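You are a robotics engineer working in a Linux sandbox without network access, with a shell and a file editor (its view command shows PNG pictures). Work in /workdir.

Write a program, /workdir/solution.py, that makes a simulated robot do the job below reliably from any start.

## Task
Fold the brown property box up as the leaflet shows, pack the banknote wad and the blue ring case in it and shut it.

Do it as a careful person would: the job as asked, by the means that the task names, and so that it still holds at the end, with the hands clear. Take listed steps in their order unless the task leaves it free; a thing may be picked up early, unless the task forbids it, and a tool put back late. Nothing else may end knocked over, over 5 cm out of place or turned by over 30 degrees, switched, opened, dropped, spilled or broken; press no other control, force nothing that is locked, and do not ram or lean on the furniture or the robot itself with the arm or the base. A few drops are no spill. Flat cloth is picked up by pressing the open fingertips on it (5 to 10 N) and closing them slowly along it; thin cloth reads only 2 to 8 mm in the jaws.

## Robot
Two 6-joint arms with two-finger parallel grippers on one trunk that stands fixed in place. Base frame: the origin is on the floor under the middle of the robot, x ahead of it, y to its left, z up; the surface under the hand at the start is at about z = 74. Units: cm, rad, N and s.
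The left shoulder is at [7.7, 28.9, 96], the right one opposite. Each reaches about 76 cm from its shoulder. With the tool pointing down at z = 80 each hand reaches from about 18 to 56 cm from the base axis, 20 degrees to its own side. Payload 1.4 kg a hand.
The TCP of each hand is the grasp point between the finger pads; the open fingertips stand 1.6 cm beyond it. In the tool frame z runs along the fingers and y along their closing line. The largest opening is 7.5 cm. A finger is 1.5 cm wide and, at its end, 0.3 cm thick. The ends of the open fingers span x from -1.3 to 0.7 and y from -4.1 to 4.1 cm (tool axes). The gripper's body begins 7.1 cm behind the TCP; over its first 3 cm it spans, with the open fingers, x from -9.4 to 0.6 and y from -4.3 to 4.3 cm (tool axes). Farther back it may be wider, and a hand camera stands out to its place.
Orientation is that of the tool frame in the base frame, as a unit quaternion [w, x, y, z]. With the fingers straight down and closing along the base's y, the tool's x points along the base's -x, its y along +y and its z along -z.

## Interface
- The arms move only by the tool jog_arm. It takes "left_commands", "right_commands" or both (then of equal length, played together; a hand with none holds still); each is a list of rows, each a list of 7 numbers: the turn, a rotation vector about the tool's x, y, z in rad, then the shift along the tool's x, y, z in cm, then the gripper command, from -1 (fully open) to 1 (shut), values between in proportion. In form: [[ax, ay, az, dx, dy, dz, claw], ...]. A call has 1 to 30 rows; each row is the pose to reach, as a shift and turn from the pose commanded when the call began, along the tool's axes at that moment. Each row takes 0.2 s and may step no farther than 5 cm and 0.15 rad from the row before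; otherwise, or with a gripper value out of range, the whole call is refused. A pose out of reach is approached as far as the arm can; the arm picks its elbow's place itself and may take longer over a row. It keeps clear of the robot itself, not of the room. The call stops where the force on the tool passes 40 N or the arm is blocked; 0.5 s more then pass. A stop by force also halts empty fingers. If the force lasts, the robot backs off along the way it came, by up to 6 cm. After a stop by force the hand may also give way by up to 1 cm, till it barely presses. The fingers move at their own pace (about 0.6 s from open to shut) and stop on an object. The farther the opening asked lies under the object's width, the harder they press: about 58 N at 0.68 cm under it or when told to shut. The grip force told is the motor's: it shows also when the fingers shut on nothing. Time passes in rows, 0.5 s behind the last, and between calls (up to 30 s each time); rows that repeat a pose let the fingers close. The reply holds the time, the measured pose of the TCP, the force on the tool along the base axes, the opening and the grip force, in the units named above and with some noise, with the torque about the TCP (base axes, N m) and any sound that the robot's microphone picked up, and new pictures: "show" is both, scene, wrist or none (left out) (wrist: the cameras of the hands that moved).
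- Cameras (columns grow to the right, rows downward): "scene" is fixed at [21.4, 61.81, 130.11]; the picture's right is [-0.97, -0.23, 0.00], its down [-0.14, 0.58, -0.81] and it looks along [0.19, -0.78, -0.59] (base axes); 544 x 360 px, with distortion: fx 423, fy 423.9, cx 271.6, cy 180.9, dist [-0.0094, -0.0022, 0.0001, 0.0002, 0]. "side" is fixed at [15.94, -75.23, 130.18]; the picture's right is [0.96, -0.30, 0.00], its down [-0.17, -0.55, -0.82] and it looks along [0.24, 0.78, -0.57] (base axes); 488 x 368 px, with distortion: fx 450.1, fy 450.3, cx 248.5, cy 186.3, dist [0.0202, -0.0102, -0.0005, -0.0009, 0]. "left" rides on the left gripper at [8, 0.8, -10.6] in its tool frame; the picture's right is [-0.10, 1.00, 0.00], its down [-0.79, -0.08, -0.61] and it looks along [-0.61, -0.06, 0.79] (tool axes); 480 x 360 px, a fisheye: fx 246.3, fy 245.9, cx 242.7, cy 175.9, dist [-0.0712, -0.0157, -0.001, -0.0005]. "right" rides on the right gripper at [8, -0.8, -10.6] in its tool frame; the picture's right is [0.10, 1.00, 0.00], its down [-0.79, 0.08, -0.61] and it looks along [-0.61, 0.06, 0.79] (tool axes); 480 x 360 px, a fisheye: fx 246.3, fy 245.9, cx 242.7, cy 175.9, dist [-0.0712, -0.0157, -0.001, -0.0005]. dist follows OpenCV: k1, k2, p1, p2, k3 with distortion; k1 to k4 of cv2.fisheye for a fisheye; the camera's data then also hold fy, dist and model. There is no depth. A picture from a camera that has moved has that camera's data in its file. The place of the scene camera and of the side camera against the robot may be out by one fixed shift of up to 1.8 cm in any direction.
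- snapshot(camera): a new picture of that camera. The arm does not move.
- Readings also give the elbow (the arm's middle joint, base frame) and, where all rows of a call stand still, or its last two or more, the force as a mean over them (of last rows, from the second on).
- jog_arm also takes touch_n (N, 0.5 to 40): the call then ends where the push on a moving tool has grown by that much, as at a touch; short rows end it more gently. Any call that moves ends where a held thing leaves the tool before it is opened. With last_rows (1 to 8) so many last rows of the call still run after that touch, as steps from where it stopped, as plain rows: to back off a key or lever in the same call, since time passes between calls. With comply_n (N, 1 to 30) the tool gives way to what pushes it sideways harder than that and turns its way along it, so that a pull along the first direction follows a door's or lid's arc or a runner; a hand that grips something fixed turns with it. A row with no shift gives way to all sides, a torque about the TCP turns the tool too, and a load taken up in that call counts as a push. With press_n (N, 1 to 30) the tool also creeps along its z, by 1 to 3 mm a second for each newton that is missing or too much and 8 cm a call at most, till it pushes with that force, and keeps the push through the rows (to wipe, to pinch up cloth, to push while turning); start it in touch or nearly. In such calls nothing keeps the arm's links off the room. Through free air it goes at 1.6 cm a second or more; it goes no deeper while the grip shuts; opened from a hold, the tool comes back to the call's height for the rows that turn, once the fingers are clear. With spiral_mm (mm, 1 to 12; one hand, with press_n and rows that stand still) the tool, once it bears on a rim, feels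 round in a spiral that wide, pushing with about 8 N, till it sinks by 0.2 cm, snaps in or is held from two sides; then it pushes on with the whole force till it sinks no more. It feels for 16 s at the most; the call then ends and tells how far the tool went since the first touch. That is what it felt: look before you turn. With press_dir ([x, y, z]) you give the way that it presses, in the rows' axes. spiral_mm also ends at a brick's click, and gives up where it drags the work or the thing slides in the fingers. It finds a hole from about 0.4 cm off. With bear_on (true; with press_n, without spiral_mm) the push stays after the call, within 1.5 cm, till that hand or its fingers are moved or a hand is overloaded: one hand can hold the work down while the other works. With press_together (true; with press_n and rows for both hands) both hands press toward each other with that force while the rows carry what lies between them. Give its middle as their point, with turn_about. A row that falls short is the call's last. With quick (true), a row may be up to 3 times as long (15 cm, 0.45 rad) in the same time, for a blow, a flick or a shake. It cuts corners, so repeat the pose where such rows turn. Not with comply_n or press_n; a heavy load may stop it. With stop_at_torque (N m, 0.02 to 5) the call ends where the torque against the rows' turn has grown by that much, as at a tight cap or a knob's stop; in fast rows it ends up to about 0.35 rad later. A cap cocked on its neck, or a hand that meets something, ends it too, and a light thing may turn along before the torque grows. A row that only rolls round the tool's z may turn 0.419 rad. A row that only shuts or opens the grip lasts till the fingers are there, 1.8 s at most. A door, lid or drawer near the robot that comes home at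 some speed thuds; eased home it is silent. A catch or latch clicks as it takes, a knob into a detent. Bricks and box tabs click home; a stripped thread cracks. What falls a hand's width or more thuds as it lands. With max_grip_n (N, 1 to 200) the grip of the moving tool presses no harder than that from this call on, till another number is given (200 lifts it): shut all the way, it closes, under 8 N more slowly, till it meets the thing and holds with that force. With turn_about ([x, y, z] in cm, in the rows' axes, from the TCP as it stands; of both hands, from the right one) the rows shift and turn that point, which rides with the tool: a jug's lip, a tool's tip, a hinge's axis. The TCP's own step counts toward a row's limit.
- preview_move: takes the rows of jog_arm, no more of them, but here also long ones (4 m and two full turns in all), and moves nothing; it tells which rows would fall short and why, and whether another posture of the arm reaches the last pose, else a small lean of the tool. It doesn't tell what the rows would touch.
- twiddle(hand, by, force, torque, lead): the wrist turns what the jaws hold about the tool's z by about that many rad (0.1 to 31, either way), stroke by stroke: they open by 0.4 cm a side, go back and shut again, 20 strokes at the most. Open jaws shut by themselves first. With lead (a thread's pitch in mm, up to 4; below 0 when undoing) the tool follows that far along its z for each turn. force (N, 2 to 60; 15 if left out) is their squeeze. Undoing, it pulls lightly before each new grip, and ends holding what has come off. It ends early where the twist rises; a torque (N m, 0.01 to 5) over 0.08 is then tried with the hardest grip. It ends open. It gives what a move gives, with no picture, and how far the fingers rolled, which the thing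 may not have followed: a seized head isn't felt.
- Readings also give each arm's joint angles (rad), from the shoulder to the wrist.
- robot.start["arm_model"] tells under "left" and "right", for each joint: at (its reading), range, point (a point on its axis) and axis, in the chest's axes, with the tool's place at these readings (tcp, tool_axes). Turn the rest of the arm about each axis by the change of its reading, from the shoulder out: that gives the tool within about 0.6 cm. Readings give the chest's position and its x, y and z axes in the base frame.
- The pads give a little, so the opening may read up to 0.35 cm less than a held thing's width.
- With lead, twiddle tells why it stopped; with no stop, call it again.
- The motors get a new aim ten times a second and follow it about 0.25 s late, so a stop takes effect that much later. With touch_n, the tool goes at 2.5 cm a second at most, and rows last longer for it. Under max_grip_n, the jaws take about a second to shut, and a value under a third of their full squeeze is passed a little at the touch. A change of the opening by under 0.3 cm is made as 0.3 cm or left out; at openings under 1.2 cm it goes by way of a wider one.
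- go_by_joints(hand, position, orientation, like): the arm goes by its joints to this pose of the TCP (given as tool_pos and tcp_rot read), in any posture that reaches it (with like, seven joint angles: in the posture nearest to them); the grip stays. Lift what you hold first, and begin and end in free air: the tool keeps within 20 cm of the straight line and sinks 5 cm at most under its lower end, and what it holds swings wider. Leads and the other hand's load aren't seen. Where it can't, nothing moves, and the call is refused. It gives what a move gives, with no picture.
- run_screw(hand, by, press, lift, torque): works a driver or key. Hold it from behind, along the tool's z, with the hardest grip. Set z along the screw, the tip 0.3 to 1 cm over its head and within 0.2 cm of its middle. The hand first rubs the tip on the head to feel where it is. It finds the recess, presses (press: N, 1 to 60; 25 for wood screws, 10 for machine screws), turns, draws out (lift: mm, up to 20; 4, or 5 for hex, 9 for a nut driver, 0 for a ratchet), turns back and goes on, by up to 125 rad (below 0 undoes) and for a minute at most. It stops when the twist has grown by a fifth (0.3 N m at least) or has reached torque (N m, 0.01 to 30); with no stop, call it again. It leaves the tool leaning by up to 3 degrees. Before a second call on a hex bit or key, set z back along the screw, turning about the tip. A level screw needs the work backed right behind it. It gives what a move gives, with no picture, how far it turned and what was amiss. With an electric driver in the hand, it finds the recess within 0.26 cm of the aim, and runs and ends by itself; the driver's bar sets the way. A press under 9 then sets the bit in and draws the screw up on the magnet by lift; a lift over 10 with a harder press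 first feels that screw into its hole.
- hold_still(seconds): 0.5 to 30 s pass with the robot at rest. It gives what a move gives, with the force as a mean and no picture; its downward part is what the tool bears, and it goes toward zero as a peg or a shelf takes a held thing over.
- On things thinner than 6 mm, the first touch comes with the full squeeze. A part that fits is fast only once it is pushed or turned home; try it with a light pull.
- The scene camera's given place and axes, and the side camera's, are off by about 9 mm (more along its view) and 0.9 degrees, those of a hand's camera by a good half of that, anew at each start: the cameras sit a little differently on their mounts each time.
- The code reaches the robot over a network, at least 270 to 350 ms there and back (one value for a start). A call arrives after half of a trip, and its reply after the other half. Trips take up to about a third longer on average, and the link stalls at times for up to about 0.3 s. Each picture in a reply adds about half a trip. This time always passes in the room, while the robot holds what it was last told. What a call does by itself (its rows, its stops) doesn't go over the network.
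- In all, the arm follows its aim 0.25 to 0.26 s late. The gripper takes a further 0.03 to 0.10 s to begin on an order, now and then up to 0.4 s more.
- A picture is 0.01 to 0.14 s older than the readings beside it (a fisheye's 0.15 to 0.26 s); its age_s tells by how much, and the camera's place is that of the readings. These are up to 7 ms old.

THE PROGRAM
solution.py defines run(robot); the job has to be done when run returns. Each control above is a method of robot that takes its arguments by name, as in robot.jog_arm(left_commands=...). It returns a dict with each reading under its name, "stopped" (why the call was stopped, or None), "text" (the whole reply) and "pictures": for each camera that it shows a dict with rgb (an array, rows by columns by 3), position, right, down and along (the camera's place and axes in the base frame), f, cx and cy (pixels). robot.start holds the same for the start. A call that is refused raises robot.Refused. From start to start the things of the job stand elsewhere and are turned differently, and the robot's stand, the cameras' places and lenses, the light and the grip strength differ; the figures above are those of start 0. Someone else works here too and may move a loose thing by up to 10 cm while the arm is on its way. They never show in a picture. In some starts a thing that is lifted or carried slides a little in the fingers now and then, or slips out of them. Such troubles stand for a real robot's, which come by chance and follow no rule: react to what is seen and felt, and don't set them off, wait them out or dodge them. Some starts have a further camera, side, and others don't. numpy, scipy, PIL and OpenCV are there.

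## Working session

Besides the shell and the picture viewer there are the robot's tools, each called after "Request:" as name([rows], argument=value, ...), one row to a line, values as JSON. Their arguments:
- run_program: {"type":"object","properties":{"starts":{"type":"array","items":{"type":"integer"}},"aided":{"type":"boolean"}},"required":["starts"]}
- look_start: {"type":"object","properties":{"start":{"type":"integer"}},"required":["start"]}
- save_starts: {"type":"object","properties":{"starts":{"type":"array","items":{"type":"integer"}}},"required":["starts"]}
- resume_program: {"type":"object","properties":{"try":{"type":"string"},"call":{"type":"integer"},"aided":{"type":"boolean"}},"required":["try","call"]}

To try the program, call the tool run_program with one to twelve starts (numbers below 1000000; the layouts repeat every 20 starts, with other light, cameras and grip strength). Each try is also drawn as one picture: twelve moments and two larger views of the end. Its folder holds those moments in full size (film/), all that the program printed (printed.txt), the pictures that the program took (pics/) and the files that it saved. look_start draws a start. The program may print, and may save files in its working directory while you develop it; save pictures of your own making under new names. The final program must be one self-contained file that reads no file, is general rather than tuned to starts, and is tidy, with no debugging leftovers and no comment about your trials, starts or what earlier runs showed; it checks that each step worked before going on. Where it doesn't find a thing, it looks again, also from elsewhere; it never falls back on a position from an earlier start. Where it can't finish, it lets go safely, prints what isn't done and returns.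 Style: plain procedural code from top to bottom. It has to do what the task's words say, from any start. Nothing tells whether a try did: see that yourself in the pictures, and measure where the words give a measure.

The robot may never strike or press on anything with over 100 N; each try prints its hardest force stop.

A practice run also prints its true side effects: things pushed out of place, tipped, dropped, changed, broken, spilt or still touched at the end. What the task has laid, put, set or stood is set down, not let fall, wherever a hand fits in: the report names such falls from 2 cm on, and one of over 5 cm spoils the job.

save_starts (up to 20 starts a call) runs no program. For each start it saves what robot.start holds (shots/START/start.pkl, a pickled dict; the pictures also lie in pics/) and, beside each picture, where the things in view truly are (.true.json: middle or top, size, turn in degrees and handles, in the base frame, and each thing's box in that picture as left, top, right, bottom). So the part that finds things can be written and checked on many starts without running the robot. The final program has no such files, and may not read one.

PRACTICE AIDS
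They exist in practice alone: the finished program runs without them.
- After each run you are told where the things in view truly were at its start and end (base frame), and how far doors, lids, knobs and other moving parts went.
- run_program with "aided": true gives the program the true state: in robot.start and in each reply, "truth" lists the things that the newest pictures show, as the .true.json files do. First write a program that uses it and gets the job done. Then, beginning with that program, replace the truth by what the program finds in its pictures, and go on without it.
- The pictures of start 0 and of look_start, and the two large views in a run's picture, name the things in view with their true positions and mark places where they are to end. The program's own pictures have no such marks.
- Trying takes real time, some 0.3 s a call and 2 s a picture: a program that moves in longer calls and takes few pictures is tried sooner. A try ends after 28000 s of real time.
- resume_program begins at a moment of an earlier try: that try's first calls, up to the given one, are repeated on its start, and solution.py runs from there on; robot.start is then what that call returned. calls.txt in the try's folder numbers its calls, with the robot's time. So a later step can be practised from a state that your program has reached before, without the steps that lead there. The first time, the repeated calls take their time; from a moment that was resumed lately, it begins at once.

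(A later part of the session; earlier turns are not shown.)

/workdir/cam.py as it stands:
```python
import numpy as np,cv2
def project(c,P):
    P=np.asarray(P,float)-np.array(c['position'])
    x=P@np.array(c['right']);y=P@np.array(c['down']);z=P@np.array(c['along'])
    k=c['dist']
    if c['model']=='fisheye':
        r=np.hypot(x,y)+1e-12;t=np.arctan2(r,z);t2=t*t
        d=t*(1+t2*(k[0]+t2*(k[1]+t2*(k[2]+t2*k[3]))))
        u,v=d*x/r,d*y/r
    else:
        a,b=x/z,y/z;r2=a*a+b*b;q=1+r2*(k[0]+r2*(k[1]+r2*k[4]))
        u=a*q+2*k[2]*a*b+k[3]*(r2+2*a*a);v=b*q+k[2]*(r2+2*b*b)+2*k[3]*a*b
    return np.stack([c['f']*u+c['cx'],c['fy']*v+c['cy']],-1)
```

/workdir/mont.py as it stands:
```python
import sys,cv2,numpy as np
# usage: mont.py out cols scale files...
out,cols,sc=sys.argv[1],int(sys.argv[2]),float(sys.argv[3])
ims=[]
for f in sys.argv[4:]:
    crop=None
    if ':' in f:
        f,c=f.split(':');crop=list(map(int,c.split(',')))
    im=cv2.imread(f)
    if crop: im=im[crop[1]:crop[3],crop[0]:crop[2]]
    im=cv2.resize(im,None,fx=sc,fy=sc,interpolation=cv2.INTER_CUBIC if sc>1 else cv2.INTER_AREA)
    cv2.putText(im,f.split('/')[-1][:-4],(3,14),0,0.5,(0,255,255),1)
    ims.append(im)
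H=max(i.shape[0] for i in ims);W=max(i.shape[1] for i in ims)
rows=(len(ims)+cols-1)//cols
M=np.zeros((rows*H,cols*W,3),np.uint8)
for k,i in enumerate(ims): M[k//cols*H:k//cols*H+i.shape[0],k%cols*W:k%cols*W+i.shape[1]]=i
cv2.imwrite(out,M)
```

View /workdir/v/a.png

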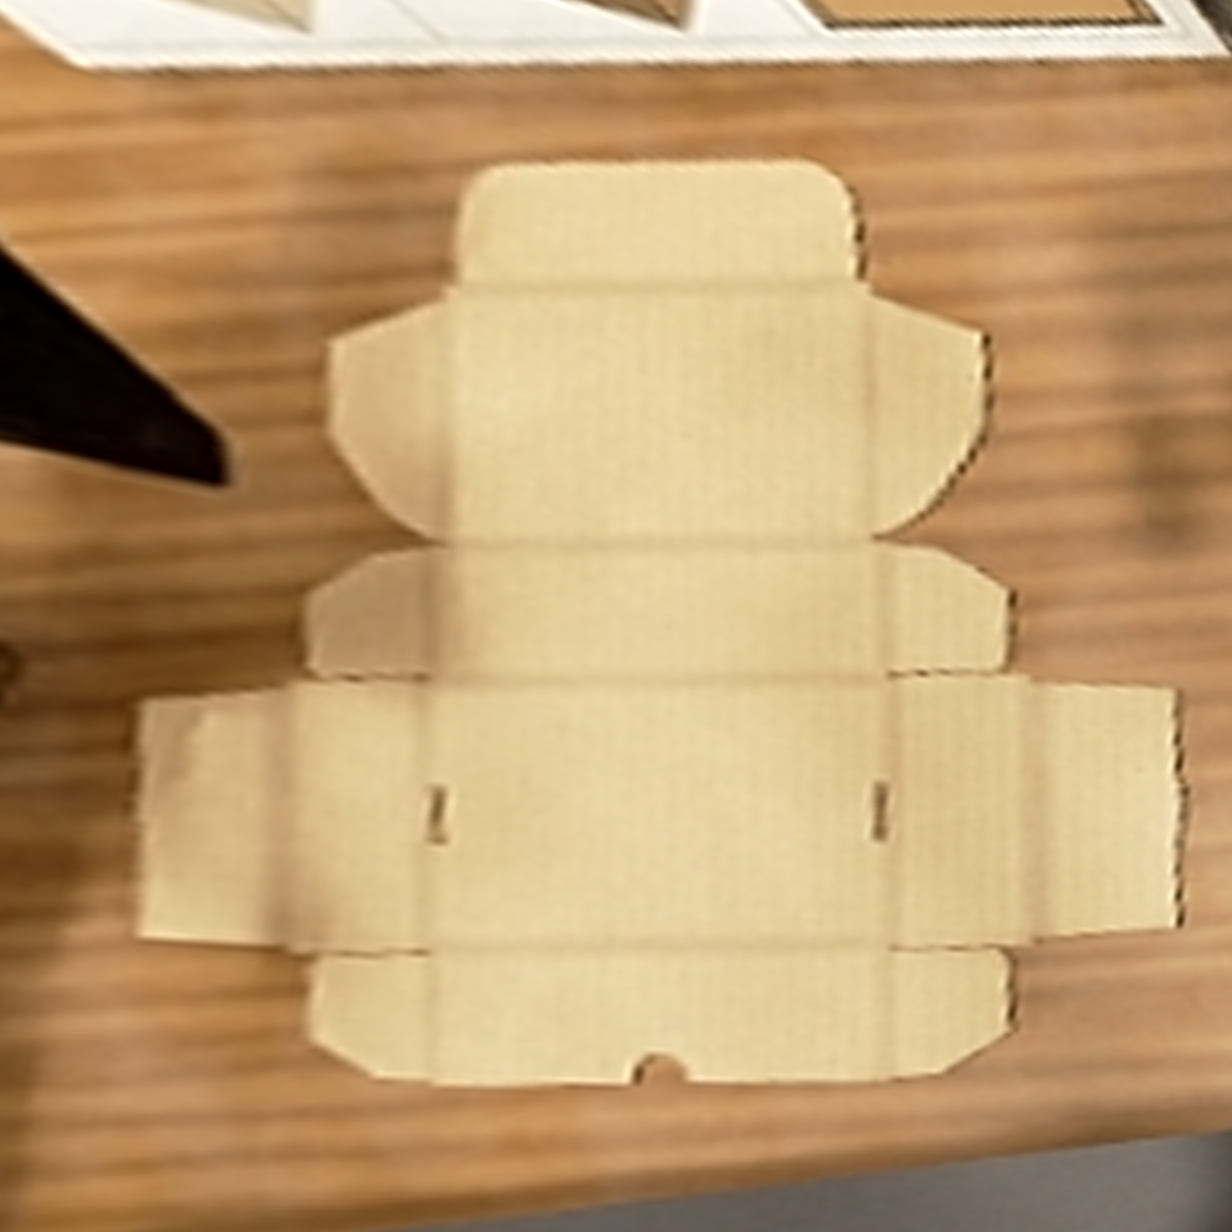

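```bash
cd /workdir; pip list 2>/dev/null | head -30; which gcc g++ cc
cat > kin.py <<'E'
import numpy as np, cv2
from scipy.spatial.transform import Rotation as Rot

HANDS = ('left', 'right')
SIDE = {'left': 1.0, 'right': -1.0}
LIVE = [0, 1, 3, 4, 5, 6]
DOWN = np.diag([-1.0, 1.0, -1.0])
EX, EY, EZ = np.eye(3)
TIP = 1.6
ARM = {}


def unit(v):
    v = np.asarray(v, float)
    return v / np.linalg.norm(v)


def rot(v):
    return cv2.Rodrigues(np.asarray(v, float))[0]


def rotvec(R):
    return Rot.from_matrix(R).as_rotvec()


def turn(axis, deg):
    return rot(np.asarray(axis, float) * np.radians(deg))


def frame(R=np.eye(3), p=(0, 0, 0)):
    T = np.eye(4)
    T[:3, :3] = R
    T[:3, 3] = p
    return T


def inv(T):
    return frame(T[:3, :3].T, -T[:3, :3].T @ T[:3, 3])


def apply(T, P):
    return np.asarray(P, float) @ T[:3, :3].T + T[:3, 3]


def hinge(point, axis, rad):
    R = rot(np.asarray(axis, float) * rad)
    return frame(R, np.asarray(point, float) - R @ np.asarray(point, float))


def load_arms(start):
    chest = np.array(start['chest position'])
    for h in HANDS:
        m = start['arm_model'][h]
        a = dict(at=np.array(m['at'])[LIVE], range=np.array(m['range'])[LIVE],
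                 point=np.array(m['point'])[LIVE] + chest,
                 axis=np.array([unit(m['axis'][i]) for i in LIVE]),
                 tool=frame(Rot.from_matrix(np.array(m['tool_axes']).T).as_matrix(), np.array(m['tcp']) + chest))
        ARM[h] = a


def fk(h, q, full=False):
    a = ARM[h]
    T = np.eye(4)
    points, axes = [], []
    for i in range(6):
        points.append(apply(T, a['point'][i]))
        axes.append(T[:3, :3] @ a['axis'][i])
        T = T @ hinge(a['point'][i], a['axis'][i], q[i] - a['at'][i])
    T = T @ a['tool']
    if not full:
        return T
    points, axes = np.array(points), np.array(axes)
    return T, np.vstack([np.cross(axes, T[:3, 3] - points).T, axes.T]), points


def ik(h, T, q=None):
    """Joint angles for a TCP pose, and the least distance to a joint's end (negative: out of reach)."""
    a = ARM[h]
    if q is None:
        w = apply(T, [-4.4, 0, -16.6]) - a['point'][0]
        az = np.arctan2(w[1], w[0])
        local = rot(-az * EZ) @ T[:3, :3]
        n = np.cross(local[:, 2], EY)
        roll = np.arctan2(local[:, 1] @ n, -local[:, 0] @ n)
        q = np.array([-SIDE[h] * az, 0.8, 1.4, 0.7, 1.57, -SIDE[h] * roll])
    q = np.array(q, float)
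    for _ in range(40):
        F, J, _ = fk(h, q, True)
        e = np.r_[T[:3, 3] - F[:3, 3], 20 * rotvec(T[:3, :3] @ F[:3, :3].T)]
        if np.linalg.norm(e) < 2e-3:
            return q, float(np.min(np.minimum(q - a['range'][:, 0], a['range'][:, 1] - q)))
        J[3:] *= 20
        dq = np.linalg.solve(J.T @ J + 0.05 * np.eye(6), J.T @ e)
        q += dq * min(1.0, 0.4 / np.abs(dq).max())
        q[2] = max(q[2], 0.02)
    return q, -1.0
E
python3 - <<'E'
import sys;sys.path.insert(0,'/workdir')
from kin import *
import pickle
d=pickle.load(open('/workdir/shots/0/start.pkl','rb'));load_arms(d)
np.set_printoptions(precision=3,suppress=True)
for h,q in [('left',[0.838, 0.578, 1.695, 0.661, 1.812, 0.801]),('right',[-0.337, 0.105, 1.642, 1.4, 1.578, -0.333]),('left',[0.675, 1.026, 0.33, 1.426, 1.826, 0.637])]:
    T=fk(h,q);print(T[:3,3],Rot.from_matrix(T[:3,:3]).as_quat(),ik(h,T))
for s in range(1,6):
    e=pickle.load(open(f'/workdir/shots/{s}/start.pkl','rb'))
    for h in HANDS: print(fk(h,np.array(e['arm_model'][h]['at'])[LIVE])[:3,3]-e[h+'_tool_pos'],end=' ')
    print()
E
```

```text
[34.085  0.123 82.455] [0.006 0.987 0.007 0.158] (array([0.838, 0.578, 1.695, 0.661, 1.812, 0.801]), 0.8748903861929861)
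[ 29.682 -39.953  99.874] [ 0.002  1.    -0.003 -0.004] (array([-0.337,  0.105,  1.642,  1.4  ,  1.578, -0.333]), 0.13590219040371898)
[47.947 -1.456 96.911] [-0.004  0.976 -0.009  0.217] (array([0.675, 1.026, 0.331, 1.425, 1.826, 0.637]), 0.11040947422372471)
[-0.018  0.006  0.002] [-0.033 -0.011 -0.011] 
[-0.025  0.004 -0.008] [-0.013  0.001 -0.001] 
[-0.01  -0.001 -0.031] [-0.015 -0.014  0.007] 
[-0.025  0.012 -0.014] [-0.    -0.026  0.008] 
[-0.03   0.027  0.006] [ 0.004 -0.01   0.003] which: no gcc in (/usr/local/sbin:/usr/local/bin:/usr/sbin:/usr/bin:/sbin:/bin)
which: no g++ in (/usr/local/sbin:/usr/local/bin:/usr/sbin:/usr/bin:/sbin:/bin)
which: no cc in (/usr/local/sbin:/usr/local/bin:/usr/sbin:/usr/bin:/sbin:/bin)
```

```bash
cd /workdir; cat > mot.py <<'E'


S = dict(robot=None, now=None, cmd={}, grip={}, heard=[])


def read_pose(h, reply=None):
    r = reply or S['now']
    w, x, y, z = r[h + '_tcp_rot']
    return frame(Rot.from_quat([x, y, z, w]).as_matrix(), r[h + '_tool_pos'])


def joints(h):
    return np.array(S['now'][h + '_joint angles'])[LIVE]


def begin(robot):
    S.update(robot=robot, now=robot.start)
    if 'arm_model' in robot.start:
        load_arms(robot.start)
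    for h in HANDS:
        S['cmd'][h] = read_pose(h)
        S['grip'][h] = robot.start[h + '_finger_gap']


def blend(A, B, s):
    return frame(A[:3, :3] @ rot(s * rotvec(A[:3, :3].T @ B[:3, :3])), A[:3, 3] + s * (B[:3, 3] - A[:3, 3]))


def aim(z, x):
    z = unit(z)
    x = unit(np.asarray(x, float) - z * (z @ np.asarray(x, float)))
    return np.column_stack([x, np.cross(z, x), z])


def play(paths, **kw):
    """paths: hand -> list of (pose, opening), all of one length."""
    n = len(next(iter(paths.values())))
    for i in range(0, n, 30):
        args = {}
        for h, path in paths.items():
            back = inv(S['cmd'][h])
            rows = []
            for T, gap in path[i:i + 30]:
                D = back @ T
                rows.append([float(v) for v in (*rotvec(D[:3, :3]), *D[:3, 3], np.clip(1 - gap / 3.75, -1, 1))])
            args[h + '_commands'] = rows
        r = S['robot'].jog_arm(**args, **{k: v for k, v in kw.items() if k != 'show' or i + 30 >= n})
        S['now'] = r
        LOG.append(dict({k: v for k, v in r.items() if k != 'pictures'}, cmd={h: p[min(n, i + 30) - 1][0] for h, p in paths.items()}, pics=list(r.get('pictures', {}))))
        extra = [l for l in r['text'].split('\n') if not l.startswith(('t:', 'left_', 'right_', 'chest', 'left joints', 'right joints'))]
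        if extra: print('   >>', extra, r['stopped'])
        short = r['stopped'] or 'out of reach' in r['text']
        for h, path in paths.items():
            S['cmd'][h], S['grip'][h] = path[min(n, i + 30) - 1]
            if short:
                S['cmd'][h] = read_pose(h)
        if short:
            return False
    return True


def tcp(p, R):
    return frame(R, np.asarray(p, float) - TIP * R[:, 2])


def go(step=2.0, rest=0, show=None, **ways):
    """ways: hand -> list of (tip point, rotation, opening), walked together."""
    kw = {k: ways.pop(k) for k in list(ways) if k not in HANDS}
    if show: kw['show'] = show
    paths = {h: [] for h in ways}
    last = {h: (S['cmd'][h], S['grip'][h]) for h in ways}
    for k in range(len(next(iter(ways.values())))):
        goal = {h: (tcp(*w[k][:2]), w[k][2]) for h, w in ways.items()}
        n = 1
        for h in ways:
            D = inv(last[h][0]) @ goal[h][0]
            n = max(n, int(np.ceil(max(np.linalg.norm(D[:3, 3]) / step, np.linalg.norm(rotvec(D[:3, :3])) / min(0.13, step * 0.15)))))
        for h in ways:
            paths[h] += [(blend(last[h][0], goal[h][0], i / n), last[h][1] + (goal[h][1] - last[h][1]) * i / n) for i in range(1, n + 1)]
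        last = goal
    for h in ways:
        paths[h] += [last[h]] * rest
    return play(paths, **kw)
E
cat > dbg.py <<'E'


import pickle
LOG = []
np.set_printoptions(precision=2, suppress=True, linewidth=200)
SHORT = {'front wall': 'F', 'back wall': 'B', 'lid': 'lid', 'tuck flap': 'tuck'}
for _s in ('left', 'right'):
    for _n, _k in (('outer wall', 'O'), ('wall top', 'T'), ('inner wall', 'I'), ('front ear', 'fe'), ('back ear', 'be'), ('lid wing', 'w')):
        SHORT[_s + ' ' + _n] = _s[0] + _k


def truth(r=None):
    return {t['name']: t for t in (r or S['now']).get('truth', [])}


def true_box():
    T = truth()
    b = T['brown property box']
    a = np.radians(b['yaw'] + 90)
    return frame(rot(a * EZ), [b['centre'][0], b['centre'][1], 74.0])


def rep(tag=''):
    T = truth()
    b = T.get('brown property box', {})
    ang = {SHORT[n[19:]]: t['now'] for n, t in T.items() if 'moves' in t}
    s = f"[{len(LOG)}] {tag} t={S['now']['t']} box {b.get('centre')} y{b.get('yaw')} t{b.get('tilt')} " + ' '.join(f'{k}={v:.0f}' for k, v in sorted(ang.items()) if abs(v) > 0.5)
    if b:
        B = inv(true_box())
        for h in HANDS:
            s += f"\n      {h[0]} tip {apply(B @ read_pose(h), [0, 0, TIP])} off {S['cmd'][h][:3, 3] - read_pose(h)[:3, 3]} F {np.array(S['now'].get(h + '_mean force', S['now'][h + '_force']))} gap {S['now'][h + '_finger_gap']}"
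    print(s)


def snap(*cams):
    for c in cams:
        r = S['robot'].snapshot(camera=c)
        LOG.append(dict({k: v for k, v in S['now'].items() if k != 'pictures'}, truth=r.get('truth'), pics=[c]))


def run(robot):
    begin(robot)
    try:
        main(robot)
    finally:
        pickle.dump(LOG, open('log.pkl', 'wb'))
E
cat > e1.py <<'E'


def main(robot):
    B = true_box(); RB = B[:3, :3]
    W = lambda *p: apply(B, p)
    RL = RB @ aim([0, -1, -1], [-1, 0, 0]); RR = RB @ aim([0.2, 0.3, -1], [-1, 0, 0])
    go(left=[(W(0, 21, 6), RL, 0)], right=[(W(0, -3, 6), RR, 3)], rest=2, show='both'); rep('above')
    for z in (2, 1, 0.5, 0, -0.5, -1.0, -1.5):
        go(left=[(W(0, 21, z), RL, 0)], right=[(W(0, -3, z), RR, 3)], rest=3, step=0.5); rep(f'z {z}')
    snap('scene', 'side', 'left', 'right')
    go(left=[(W(0, 21, -0.7), RL, 0)], rest=3, step=0.5); rep()
    for v in (20, 19.3, 18.7, 18.2, 17.5):
        go(left=[(W(0, v, -0.7), RL, 0)], rest=3, step=0.3); rep(f'v {v}')
    snap('scene', 'left')
    for v, z in ((17.5, 0.3), (17.3, 1), (17, 2), (15, 3), (12, 3.5), (9, 4), (7, 3.5), (9, 4), (13, 4), (17, 4), (22, 4)):
        go(left=[(W(0, v, z), RL, 0)], rest=3, step=0.3, show='scene' if v in (15, 7, 22) else None); rep(f'v {v} z {z}')
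    for i in range(2):
        S['now'] = robot.hold_still(seconds=10); rep()
E
cat kin.py mot.py dbg.py e1.py > solution.py
```

```text
(no output)
```

Request:
run_program(starts=[0], aided=true)

```text
start 0: the program ran to its end; ended at 96 s after 34 calls; force stops 1, the hardest at 40 N; side effects: property box is still touched; picture: runs/003_start0/film.png
truly, at the start (base frame, cm): brown property box middle [30.4, -4.3, 74.1], turned -96.0 degrees; banknote wad middle [39.2, 22.2, 74.9], turned 134.0 degrees; brown property box inside top [30.8, -4.4, 74.2], turned -96.0 degrees; blue ring case middle [37.3, -38.3, 75.2], turned 83.0 degrees; brown property box left wall top middle [31.9, 9.4, 74.1], turned to -0.0 degrees (shut 90.0, open 0.0); brown property box left inner wall middle [32.2, 12.0, 74.1], turned to -0.0 degrees (shut 90.0, open 0.0); brown property box left outer wall middle [31.6, 6.7, 74.1], turned to -0.0 degrees (shut 90.0, open 0.0); brown property box left front ear middle [24.4, 6.8, 74.1], turned to -0.0 degrees (shut 90.0, open 0.0); brown property box left back ear middle [38.7, 5.2, 74.1], turned to 0.0 degrees (shut 90.0, open 0.0); brown property box right inner wall middle [28.5, -20.7, 74.1], turned to -0.0 degrees (shut 90.0, open 0.0); brown property box right wall top middle [28.8, -18.1, 74.1], turned to -0.0 degrees (shut 90.0, open 0.0); brown property box left lid wing middle [46.1, 3.5, 74.1], turned to 0.0 degrees (shut 90.0, open 0.0); brown property box front wall middle [23.1, -3.5, 74.1], turned to 0.0 degrees (shut 90.0, open 0.0); brown property box right back ear middle [36.3, -15.5, 74.1], turned to 0.0 degrees (shut 90.0, open 0.0); brown property box right outer wall middle [29.1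, -15.4, 74.1], turned to -0.0 degrees (shut 90.0, open 0.0); brown property box back wall middle [37.7, -5.2, 74.1], turned to -0.0 degrees (shut 90.0, open 0.0)
truly, at the end (base frame, cm): brown property box middle [30.4, -4.9, 74.1], turned -97.0 degrees; banknote wad middle [39.2, 22.2, 74.9], turned 134.0 degrees; brown property box inside top [30.8, -4.9, 74.2], turned -97.0 degrees; blue ring case middle [37.3, -38.3, 75.2], turned 83.0 degrees; brown property box right outer wall middle [29.2, -15.9, 74.1], turned to 0.0 degrees (shut 90.0, open 0.0); brown property box front wall middle [23.2, -4.0, 74.1], turned to 0.1 degrees (shut 90.0, open 0.0); brown property box back wall middle [37.8, -5.7, 74.1], turned to 0.0 degrees (shut 90.0, open 0.0); brown property box left inner wall middle [32.3, 11.5, 74.1], turned to 0.2 degrees (shut 90.0, open 0.0); brown property box right front ear middle [22.1, -14.4, 74.1], turned to 0.0 degrees (shut 90.0, open 0.0); brown property box right back ear middle [36.4, -16.0, 74.1], turned to 0.0 degrees (shut 90.0, open 0.0); brown property box right wall top middle [28.9, -18.6, 74.1], turned to 0.0 degrees (shut 90.0, open 0.0); brown property box left wall top middle [32.0, 8.9, 74.1], turned to -0.2 degrees (shut 90.0, open 0.0); brown property box right inner wall middle [28.6, -21.2, 74.1], turned to -0.0 degrees (shut 90.0, open 0.0); brown property box left outer wall middle [31.7, 6.2, 74.1], turned to 0.0 degrees (shut 90.0, open 0.0); brown property box lid middle [44.9, -6.5, 74.1], turned to -0.0 degrees (shut 90.0, open 0.0); brown property box left front ear middle [24.5, 6.3, 74.1], turned to 0.1 degrees (shut 90.0, open 0.0)
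truly, parts that move: brown property box left wall top turns from 90 (shut) to 0 (open) degrees: -0 at the start, -0.2 to 2.3 on the way, -0.2 at the end; brown property box left inner wall turns from 90 (shut) to 0 (open) degrees: -0 at the start, -0 to 2.6 on the way, 0.2 at the end; brown property box left outer wall turns from 90 (shut) to 0 (open) degrees: -0 at the start, -0 to -0 on the way, 0 at the end; brown property box left front ear turns from 90 (shut) to 0 (open) degrees: -0 at the start, -0 to 0.1 on the way, 0.1 at the end; brown property box left back ear turns from 90 (shut) to 0 (open) degrees: 0 at the start, 0 to 0.1 on the way, 0.1 at the end; brown property box right inner wall turns from 90 (shut) to 0 (open) degrees: -0 at the start, -0 to -0 on the way, -0 at the end; brown property box right wall top turns from 90 (shut) to 0 (open) degrees: -0 at the start, -0 to -0 on the way, 0 at the end; brown property box left lid wing turns from 90 (shut) to 0 (open) degrees: 0 at the start, 0 to 0 on the way, 0 at the end
4.6  -8.24 25.08] gap 3.01
   >> ['stops so far: 1, the hardest at 40 N', 'stopped in row 3 (right hand): the force on the tool passed its limit at 40 N (the readings are from after the stop); the commanded pose is now the measured one'] stopped in row 3 (right hand): the force on the tool passed its limit at 40 N (the readings are from after the stop); the commanded pose is now the measured one
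[26] v 9 z 4 t=47.6 box [30.4, -4.9, 74.1] y-97.0 t0 
      l tip [ 0.03 18.83  0.3 ] off [0. 0. 0.] F [-0.5  0.4  0.4] gap 0.0
      r tip [ 0.3  -2.54  0.89] off [-0.31  0.18 -2.38] F [-0.2 -1.2  0.4] gap 3.01
   >> ['stops so far: 1, the hardest at 40 N'] None
   >> ['stops so far: 1, the hardest at 40 N'] None
[28] v 7 z 3.5 t=57.5 box [30.4, -4.9, 74.1] y-97.0 t0 
      l tip [-0.06  8.05  3.57] off [-0.18 -0.43 -0.07] F [-1.93  1.71  1.74] gap 0.0
      r tip [ 0.32 -2.51  0.9 ] off [-0.33  0.16 -2.39] F [ 0.26 -0.34  1.47] gap 3.01
   >> ['stops so far: 1, the hardest at 40 N'] None
[29] v 9 z 4 t=60.5 box [30.4, -4.9, 74.1] y-97.0 t0 
      l tip [-0.    9.66  3.5 ] off [-0.23 -0.03  0.5 ] F [ 1.05 -1.21 -2.34] gap 0.0
      r tip [ 0.32 -2.51  0.9 ] off [-0.33  0.16 -2.39] F [ 0.   -0.12  1.38] gap 3.01
   >> ['stops so far: 1, the hardest at 40 N'] None
[30] v 13 z 4 t=64.7 box [30.4, -4.9, 74.1] y-97.0 t0 
      l tip [-0.07 13.71  3.53] off [-0.23 -0.09  0.47] F [ 2.96 -1.39 -2.64] gap 0.0
      r tip [ 0.32 -2.51  0.9 ] off [-0.33  0.16 -2.39] F [ 0.7  -0.78  1.02] gap 3.01
   >> ['stops so far: 1, the hardest at 40 N'] None
[31] v 17 z 4 t=68.9 box [30.4, -4.9, 74.1] y-97.0 t0 
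      l tip [-0.54 17.7   3.57] off [ 0.16 -0.12  0.42] F [-1.59 -0.98 -0.9 ] gap 0.0
      r tip [ 0.32 -2.51  0.9 ] off [-0.33  0.16 -2.39] F [ 0.5  -0.25  1.31] gap 3.01
   >> ['stops so far: 1, the hardest at 40 N'] None
[32] v 22 z 4 t=73.8 box [30.4, -4.9, 74.1] y-97.0 t0 
      l tip [-0.31 22.73  3.97] off [-0.15 -0.12  0.03] F [-3.8 -1.8  2. ] gap 0.0
      r tip [ 0.32 -2.51  0.9 ] off [-0.33  0.16 -2.39] F [ 0.54 -0.62  1.03] gap 3.01
[32]  t=84.7 box [30.4, -4.9, 74.1] y-97.0 t0 
      l tip [-0.31 22.73  3.97] off [-0.15 -0.12  0.03] F [-3.31 -1.61  1.27] gap 0.0
      r tip [ 0.32 -2.51  0.9 ] off [-0.33  0.16 -2.39] F [ 0.3  -0.45  1.29] gap 3.01
[32]  t=95.5 box [30.4, -4.9, 74.1] y-97.0 t0 
      l tip [-0.31 22.73  3.97] off [-0.15 -0.12  0.03] F [-3.23 -1.6   1.34] gap 0.0
      r tip [ 0.32 -2.51  0.9 ] off [-0.33  0.16 -2.39] F [ 0.34 -0.34  1.22] gap 3.01
```

```bash
cd /workdir; ls runs/003_start0; head -62 runs/003_start0/printed.txt | cut -c1-200
```

```text
calls.txt
film
film.png
log.pkl
pics
printed.txt
solution.py
[1] above t=3.5 box [30.4, -4.3, 74.1] y-96.0 t0 
      l tip [-0.11 21.03  6.12] off [ 0.1  -0.03 -0.13] F [-1.59 -0.74  1.76] gap 0.0
      r tip [ 0.2  -3.04  6.47] off [-0.19  0.07 -0.46] F [-0.22 -1.32  2.65] gap 3.01
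[2] z 2 t=7.2 box [30.4, -4.3, 74.1] y-96.0 t0 
      l tip [ 0.14 21.05  2.23] off [-0.14 -0.02 -0.24] F [-0.07 -0.15  2.34] gap 0.0
      r tip [ 0.24 -2.9   2.44] off [-0.24 -0.07 -0.43] F [ 0.69 -0.44  2.56] gap 3.01
[3] z 1 t=9.2 box [30.4, -4.3, 74.1] y-96.0 t0 
      l tip [ 0.1  21.04  1.2 ] off [-0.1  -0.02 -0.21] F [-0.73 -0.14  2.15] gap 0.0
      r tip [ 0.24 -2.89  1.38] off [-0.24 -0.08 -0.37] F [ 0.32 -0.81  2.54] gap 3.01
[4] z 0.5 t=11.0 box [30.4, -4.3, 74.1] y-96.0 t0 
      l tip [ 0.13 21.07  0.71] off [-0.13 -0.04 -0.22] F [-0.45 -0.12  2.49] gap 0.0
      r tip [ 0.19 -2.91  0.89] off [-0.19 -0.06 -0.38] F [ 0.09 -0.67  2.68] gap 3.01
[5] z 0 t=12.9 box [30.4, -4.3, 74.1] y-96.0 t0 
      l tip [ 0.03 21.06  0.34] off [-0.04 -0.04 -0.35] F [-0.78  0.65  3.38] gap 0.0
      r tip [ 0.18 -2.94  0.82] off [-0.18 -0.04 -0.81] F [-1.23 -2.09  7.72] gap 3.01
[6] z -0.5 t=14.7 box [30.4, -4.3, 74.1] y-96.0 t0 
      l tip [ 0.02 20.99  0.31] off [-0.02  0.   -0.8 ] F [-3.54  0.63  5.62] gap 0.0
      r tip [ 0.18 -2.94  0.77] off [-0.18 -0.04 -1.26] F [-1.65 -2.59 14.02] gap 3.01
[7] z -1.0 t=16.4 box [30.4, -4.3, 74.1] y-96.0 t0 
      l tip [ 0.01 20.96  0.29] off [-0.01  0.02 -1.27] F [-3.26  1.89  8.56] gap 0.0
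      r tip [ 0.18 -2.9   0.74] off [-0.19 -0.07 -1.73] F [-3.8  -5.14 18.68] gap 3.01
[8] z -1.5 t=18.2 box [30.4, -4.3, 74.1] y-96.0 t0 
      l tip [ 0.02 20.93  0.3 ] off [-0.01  0.03 -1.76] F [-4.09  3.89 11.6 ] gap 0.0
      r tip [ 0.18 -2.9   0.7 ] off [-0.19 -0.07 -2.19] F [-5.14 -6.51 24.26] gap 3.01
[13]  t=21.9 box [30.4, -4.3, 74.1] y-96.0 t0 
      l tip [ 0.03 20.93  0.32] off [-0.02  0.03 -0.98] F [0.02 3.99 5.45] gap 0.0
      r tip [ 0.18 -2.89  0.7 ] off [-0.19 -0.08 -2.19] F [-5.11 -6.67 24.58] gap 3.01
[14] v 20 t=24.1 box [30.4, -4.3, 74.1] y-96.0 t0 
      l tip [ 0.18 20.55  0.34] off [-0.22 -0.55 -1.01] F [3.12 8.5  5.61] gap 0.0
      r tip [ 0.19 -2.89  0.7 ] off [-0.2  -0.08 -2.19] F [-5.2  -6.54 24.13] gap 3.01
[15] v 19.3 t=26.1 box [30.4, -4.3, 74.1] y-96.0 t0 
      l tip [ 0.32 20.12  0.31] off [-0.38 -0.8  -0.99] F [2.47 9.23 7.25] gap 0.0
      r tip [ 0.19 -2.88  0.7 ] off [-0.2  -0.09 -2.19] F [-4.8  -6.42 24.34] gap 3.01
[16] v 18.7 t=28.1 box [30.4, -4.3, 74.1] y-96.0 t0 
      l tip [ 0.5  19.64  0.27] off [-0.57 -0.9  -0.96] F [2.36 9.59 7.68] gap 0.0
      r tip [ 0.19 -2.88  0.7 ] off [-0.2  -0.09 -2.19] F [-4.91 -6.53 24.35] gap 3.01
[17] v 18.2 t=30.0 box [30.4, -4.3, 74.1] y-96.0 t0 
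      l tip [ 0.67 19.07  0.27] off [-0.72 -0.8  -0.96] F [3.16 8.96 7.24] gap 0.0
      r tip [ 0.19 -2.88  0.7 ] off [-0.2  -0.09 -2.19] F [-5.17 -6.9  24.58] gap 3.01
[18] v 17.5 t=32.0 box [30.4, -4.3, 74.1] y-96.0 t0 
      l tip [ 0.66 18.98  0.26] off [-0.77 -1.41 -0.96] F [ 2.83 14.4   9.  ] gap 0.0
      r tip [ 0.2  -2.88  0.7 ] off [-0.21 -0.09 -2.19] F [-4.88 -7.31 23.86] gap 3.01
[21] v 17.5 z 0.3 t=35.1 box [30.4, -4.3, 74.1] y-96.0 t0 
      l tip [ 0.66 18.99  0.28] off [-0.77 -1.39 -0.01] F [ 4.59 10.27  2.04] gap 0.0
      r tip [ 0.2  -2.88  0.7 ] off [-0.21 -0.09 -2.19] F [-5.03 -6.95 24.43] gap 3.01
[22] v 17.3 z 1 t=37.2 box [30.4, -4.3, 74.1] y-96.0 t0 
      l tip [ 0.64 19.01  0.3 ] off [-0.77 -1.58  0.64] F [5.06 9.28 0.2 ] gap 0.0
      r tip [ 0.2  -2.88  0.7 ] off [-0.21 -0.09 -2.19] F [-4.78 -6.97 24.34] gap 3.01
[23] v 17 z 2 t=39.4 box [30.4, -4.3, 74.1] y-96.0 t0 lI=3 lT=2
      l tip [ 0.63 18.99  0.77] off [-0.78 -1.84  1.15] F [ 3.62  7.59 -2.21] gap 0.0
      r tip [ 0.2  -2.88  0.71] off [-0.21 -0.09 -2.2 ] F [-4.81 -6.88 24.39] gap 3.01
[24] v 15 z 3 t=42.4 box [30.4, -4.3, 74.1] y-96.0 t0 lI=3 lT=2
      l tip [ 0.57 18.9   0.69] off [-0.9  -3.63  2.14] F [ 4.81 14.69 -1.84] gap 0.0
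      r tip [ 0.2  -2.89  0.7 ] off [-0.21 -0.08 -2.19] F [-5.08 -7.31 24.79] gap 3.01
[25] v 12 z 3.5 t=46.2 box [30.4, -4.8, 74.1] y-96.0 t0 
      l tip [ 0.52 18.91  0.31] off [-1.14 -6.    2.94] F [ 4.67 22.83  3.25] gap 0.0
      r tip [ 0.22 -2.56  0.71] off [-0.27  0.09 -2.2 ] F [-4.6  -8.24 25.08] gap 3.01
   >> ['stops so far: 1, the hardest at 40 N', 'stopped in row 3 (right hand): the force on the tool passed its limit at 40 N (the readings are from after the stop); the commanded pose is now the meas
[26] v 9 z 4 t=47.6 box [30.4, -4.9, 74.1] y-97.0 t0 
      l tip [ 0.03 18.83  0.3 ] off [0. 0. 0.] F [-0.5  0.4  0.4] gap 0.0
      r tip [ 0.3  -2.54  0.89] off [-0.31  0.18 -2.38] F [-0.2 -1.2  0.4] gap 3.01
   >> ['stops so far: 1, the hardest at 40 N'] None
```

```bash
cd /workdir; ls runs/003_start0/pics/*.png | tr '\n' ' '; python3 mont.py v/a.png 2 1.3 runs/003_start0/pics/00[2-5]*.png
```

```text
runs/003_start0/pics/000_left.png runs/003_start0/pics/000_right.png runs/003_start0/pics/000_scene.png runs/003_start0/pics/000_side.png runs/003_start0/pics/001_left.png runs/003_start0/pics/001_right.png runs/003_start0/pics/001_scene.png runs/003_start0/pics/011_scene.png runs/003_start0/pics/012_side.png runs/003_start0/pics/013_left.png runs/003_start0/pics/014_right.png runs/003_start0/pics/023_scene.png runs/003_start0/pics/024_left.png runs/003_start0/pics/029_scene.png runs/003_start0/pics/035_scene.png runs/003_start0/pics/040_scene.png [ WARN:0@0.011] global loadsave.cpp:275 findDecoder imread_('runs/003_start0/pics/00[2-5]*.png'): can't open/read file: check file path/integrity
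Traceback (most recent call last):
  File "/workdir/mont.py", line 11, in <module>
    im=cv2.resize(im,None,fx=sc,fy=sc,interpolation=cv2.INTER_CUBIC if sc>1 else cv2.INTER_AREA)
cv2.error: OpenCV(4.12.0) /io/opencv/modules/imgproc/src/resize.cpp:4208: error: (-215:Assertion failed) !ssize.empty() in function 'resize'
```

View /workdir/v/a.png

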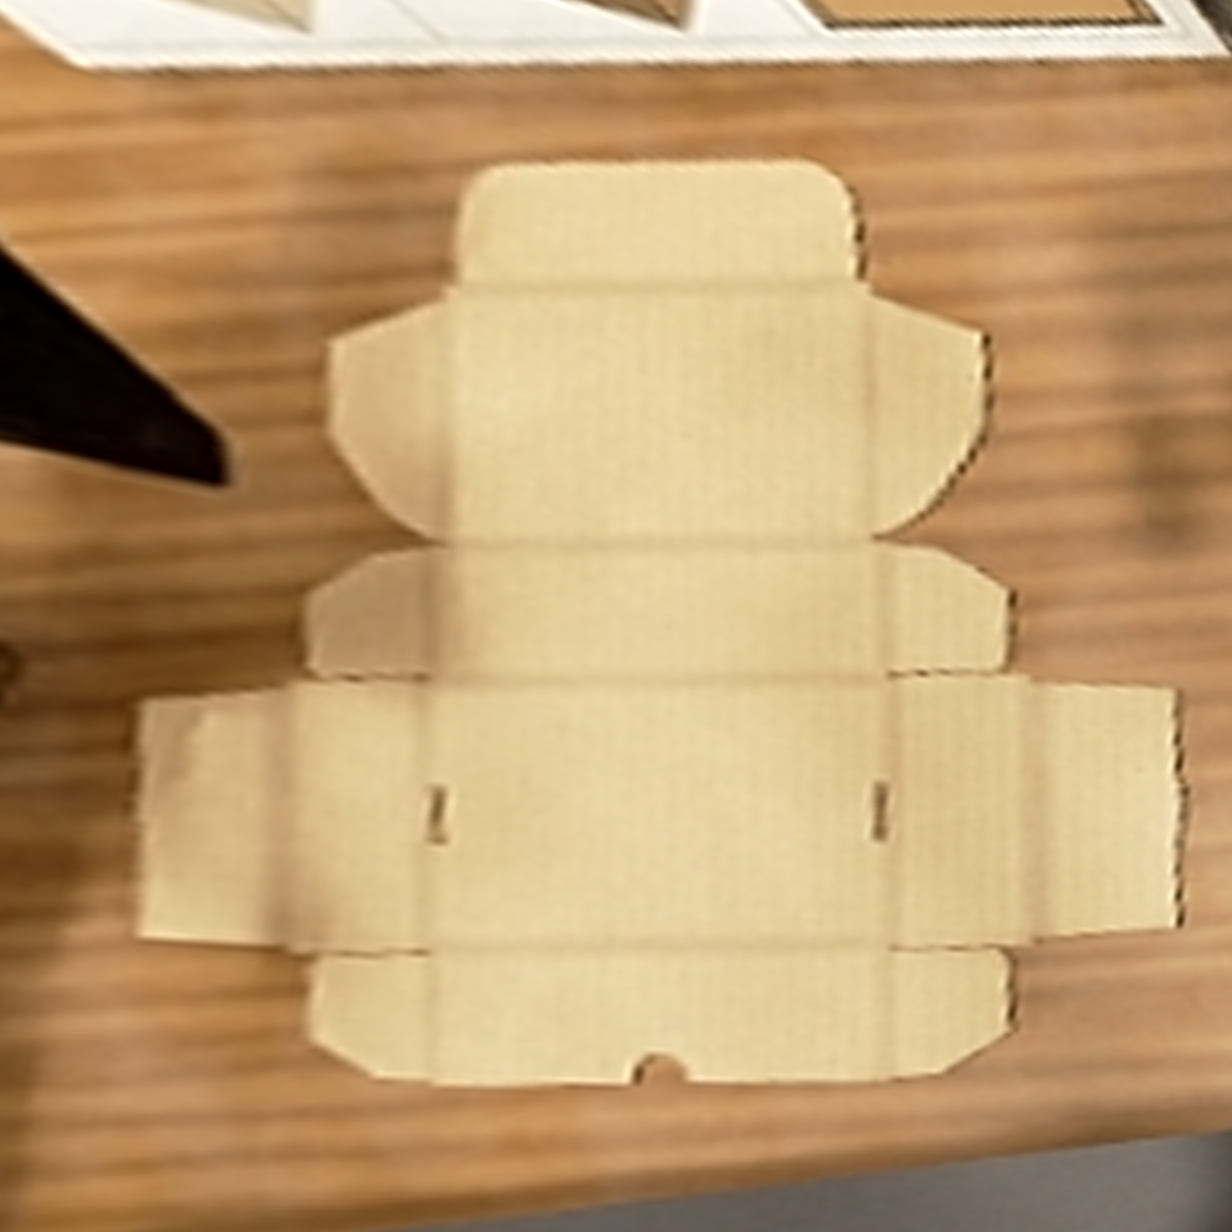

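```bash
cd /workdir; python3 mont.py v/a.png 2 1.2 runs/003_start0/pics/0{11,12,24,14}*.png
```

```text
(no output)
```

View /workdir/v/a.png

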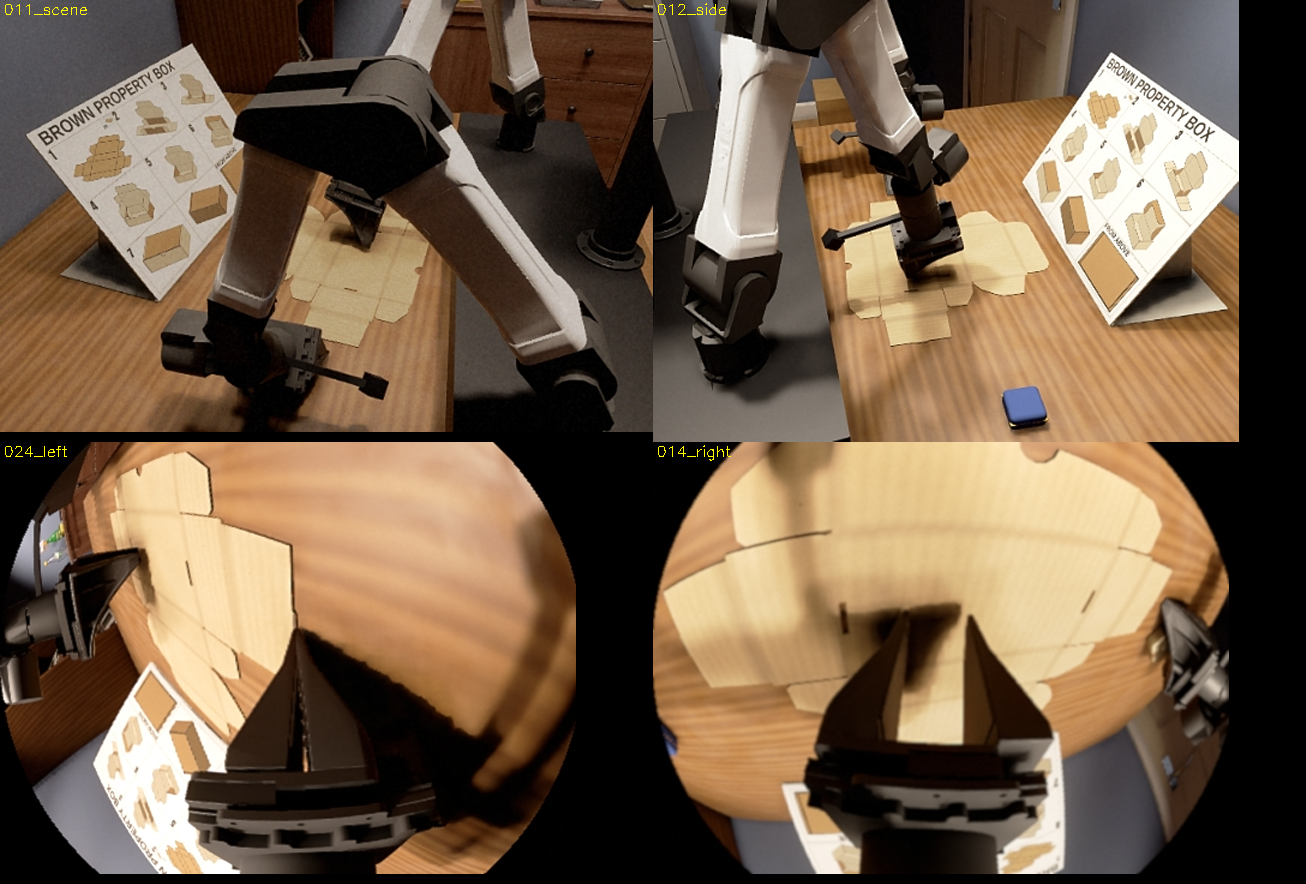

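```bash
cd /workdir; python3 - <<'E'
from kin import *
import pickle
d=pickle.load(open('/workdir/shots/0/start.pkl','rb'));load_arms(d)
np.set_printoptions(precision=2,suppress=True,linewidth=200)
L=pickle.load(open('runs/003_start0/log.pkl','rb'))
X=[];Y=[]
for r in L[:25]:
    if 'cmd' not in r: continue
    for h in r['cmd']:
        q=np.array(r[h+'_joint angles'])[LIVE]
        qc,_=ik(h,r['cmd'][h],q)
        T,J,_=fk(h,q,True);J[:3]/=100
        tau=-J.T@np.r_[r[h+'_mean force'],r[h+'_ft_torque']]
        X.append(qc-q);Y.append(tau)
        if len(X)%2==0 or len(X)>17: print(h[0],(qc-q)*1000,tau)
X=np.array(X);Y=np.array(Y)
print((X*Y).sum(0)/(X*X).sum(0))
print([np.polyfit(X[:,i],Y[:,i],1) for i in range(6)])
E
```

```text
r [ 6.36 12.86  3.95 -9.23  4.62  9.01] [ 0.19  0.65  0.25 -0.11  0.02  0.09]
r [  2.36  11.19   9.25 -13.86   2.62   6.01] [ 0.25  0.8   0.63  0.16 -0.02 -0.01]
r [  2.36   8.78   8.92 -12.13   2.62   6.01] [0.18 0.68 0.36 0.02 0.02 0.07]
r [  2.36  11.55   6.12 -12.1    2.62   6.01] [ 0.14  0.69  0.33 -0.01  0.01  0.03]
r [  2.36  25.61   7.89 -31.92   2.62   6.01] [ 0.16  1.75  0.39 -0.31  0.2   0.04]
r [  2.36  41.95  10.22 -50.61   2.62   6.01] [ 0.24  3.39  1.2  -0.29  0.23 -0.  ]
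r [  2.36  60.57  12.13 -69.12   2.62   4.01] [ 0.39  4.19  0.71 -0.81  0.29  0.05]
r [  2.36  78.44  13.6  -87.46   5.62   4.01] [ 0.41  5.3   0.76 -1.2   0.41  0.05]
l [ 30.59  18.12   5.57 -44.11  23.3    0.83] [ 2.67  2.02  1.59  0.24 -0.27  0.11]
l [ 36.26  19.35   9.28 -47.7   15.64   3.44] [ 2.81  2.3   1.43  0.04 -0.23  0.08]
l [ 37.84  22.47   9.16 -44.28  10.45   1.72] [ 2.92  2.4   1.41  0.03 -0.33  0.09]
l [ 33.33  25.31   8.47 -36.91   5.56   1.63] [ 2.81  2.35  1.58  0.12 -0.27  0.08]
l [ 52.    24.66  12.24 -55.69   4.11  18.26] [ 4.16  2.87  1.63  0.12 -0.53  0.41]
l [ 40.     7.08  10.27 -24.14 -25.89  16.25] [ 3.38  1.29  1.67  0.64 -0.96  0.34]
l [ 35.19  -3.5    7.25  -8.7  -49.65  22.99] [ 3.2   0.98  1.77  0.89 -1.17  0.42]
l [ 34.46 -10.12   2.18   6.75 -70.22  33.07] [ 2.46  0.06  0.97  0.72 -1.25  0.48]
l [  53.99   -8.39   -1.51  -17.17 -159.17   58.47] [ 4.57  0.04  0.82  0.61 -2.26  0.71]
l [  86.55   -2.29   -6.73  -72.23 -248.06   90.36] [ 6.66  0.75  0.17 -0.21 -3.17  0.97]
[ 79.3   67.86 107.3    7.18  13.49  12.1 ]
[array([79.84, -0.02]), array([58.46,  0.36]), array([91.41,  0.23]), array([9.34, 0.11]), array([13.45, -0.01]), array([11.87,  0.02])]
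```

```bash
cd /workdir; sed -i "s/'chest', 'left joints'/'chest', 'stops so far', 'left joints'/" mot.py; cat >> dbg.py <<'E'
        print('.' * 0 + '\n' * 2000)
E
cat > e2.py <<'E'


def main(robot):
    B = true_box(); RB = B[:3, :3]
    W = lambda *p: apply(B, p)
    rng = np.random.default_rng(1)
    go(left=[([30, 35, 90], DOWN, 0)], right=[([30, -35, 90], DOWN, 0)], step=4)
    for h in HANDS:
        s = SIDE[h]
        n = 0
        while n < 14:
            p = W(rng.uniform(0, 12), s * rng.uniform(-2, 14), rng.uniform(5, 12))
            R = RB @ aim([rng.uniform(-0.5, 0.7), -s * rng.uniform(-0.4, 1), -1], turn(EZ, -s * rng.uniform(-40, 110)) @ [-1, 0, 0])
            T = tcp(p, R)
            if min(ik(h, blend(S['cmd'][h], T, x))[1] for x in (0.25, 0.5, 0.75, 1)) < 0.1: continue
            n += 1
            go(**{h: [(p, R, [0, 7.5, 3][n % 3])]}, rest=3, step=3, show='wrist')
            for k in range(2):
                d = rng.normal(size=3) * 1.0
                go(**{h: [(p + d, R @ rot(rng.normal(size=3) * 0.03), S['grip'][h])]}, rest=2, step=0.4, show='wrist' if n % 4 == 0 else None)
        go(**{h: [([30, 35 * s, 90], DOWN, 0)]}, step=4)
E
cat kin.py mot.py dbg.py e2.py > solution.py
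```

```text
(no output)
```

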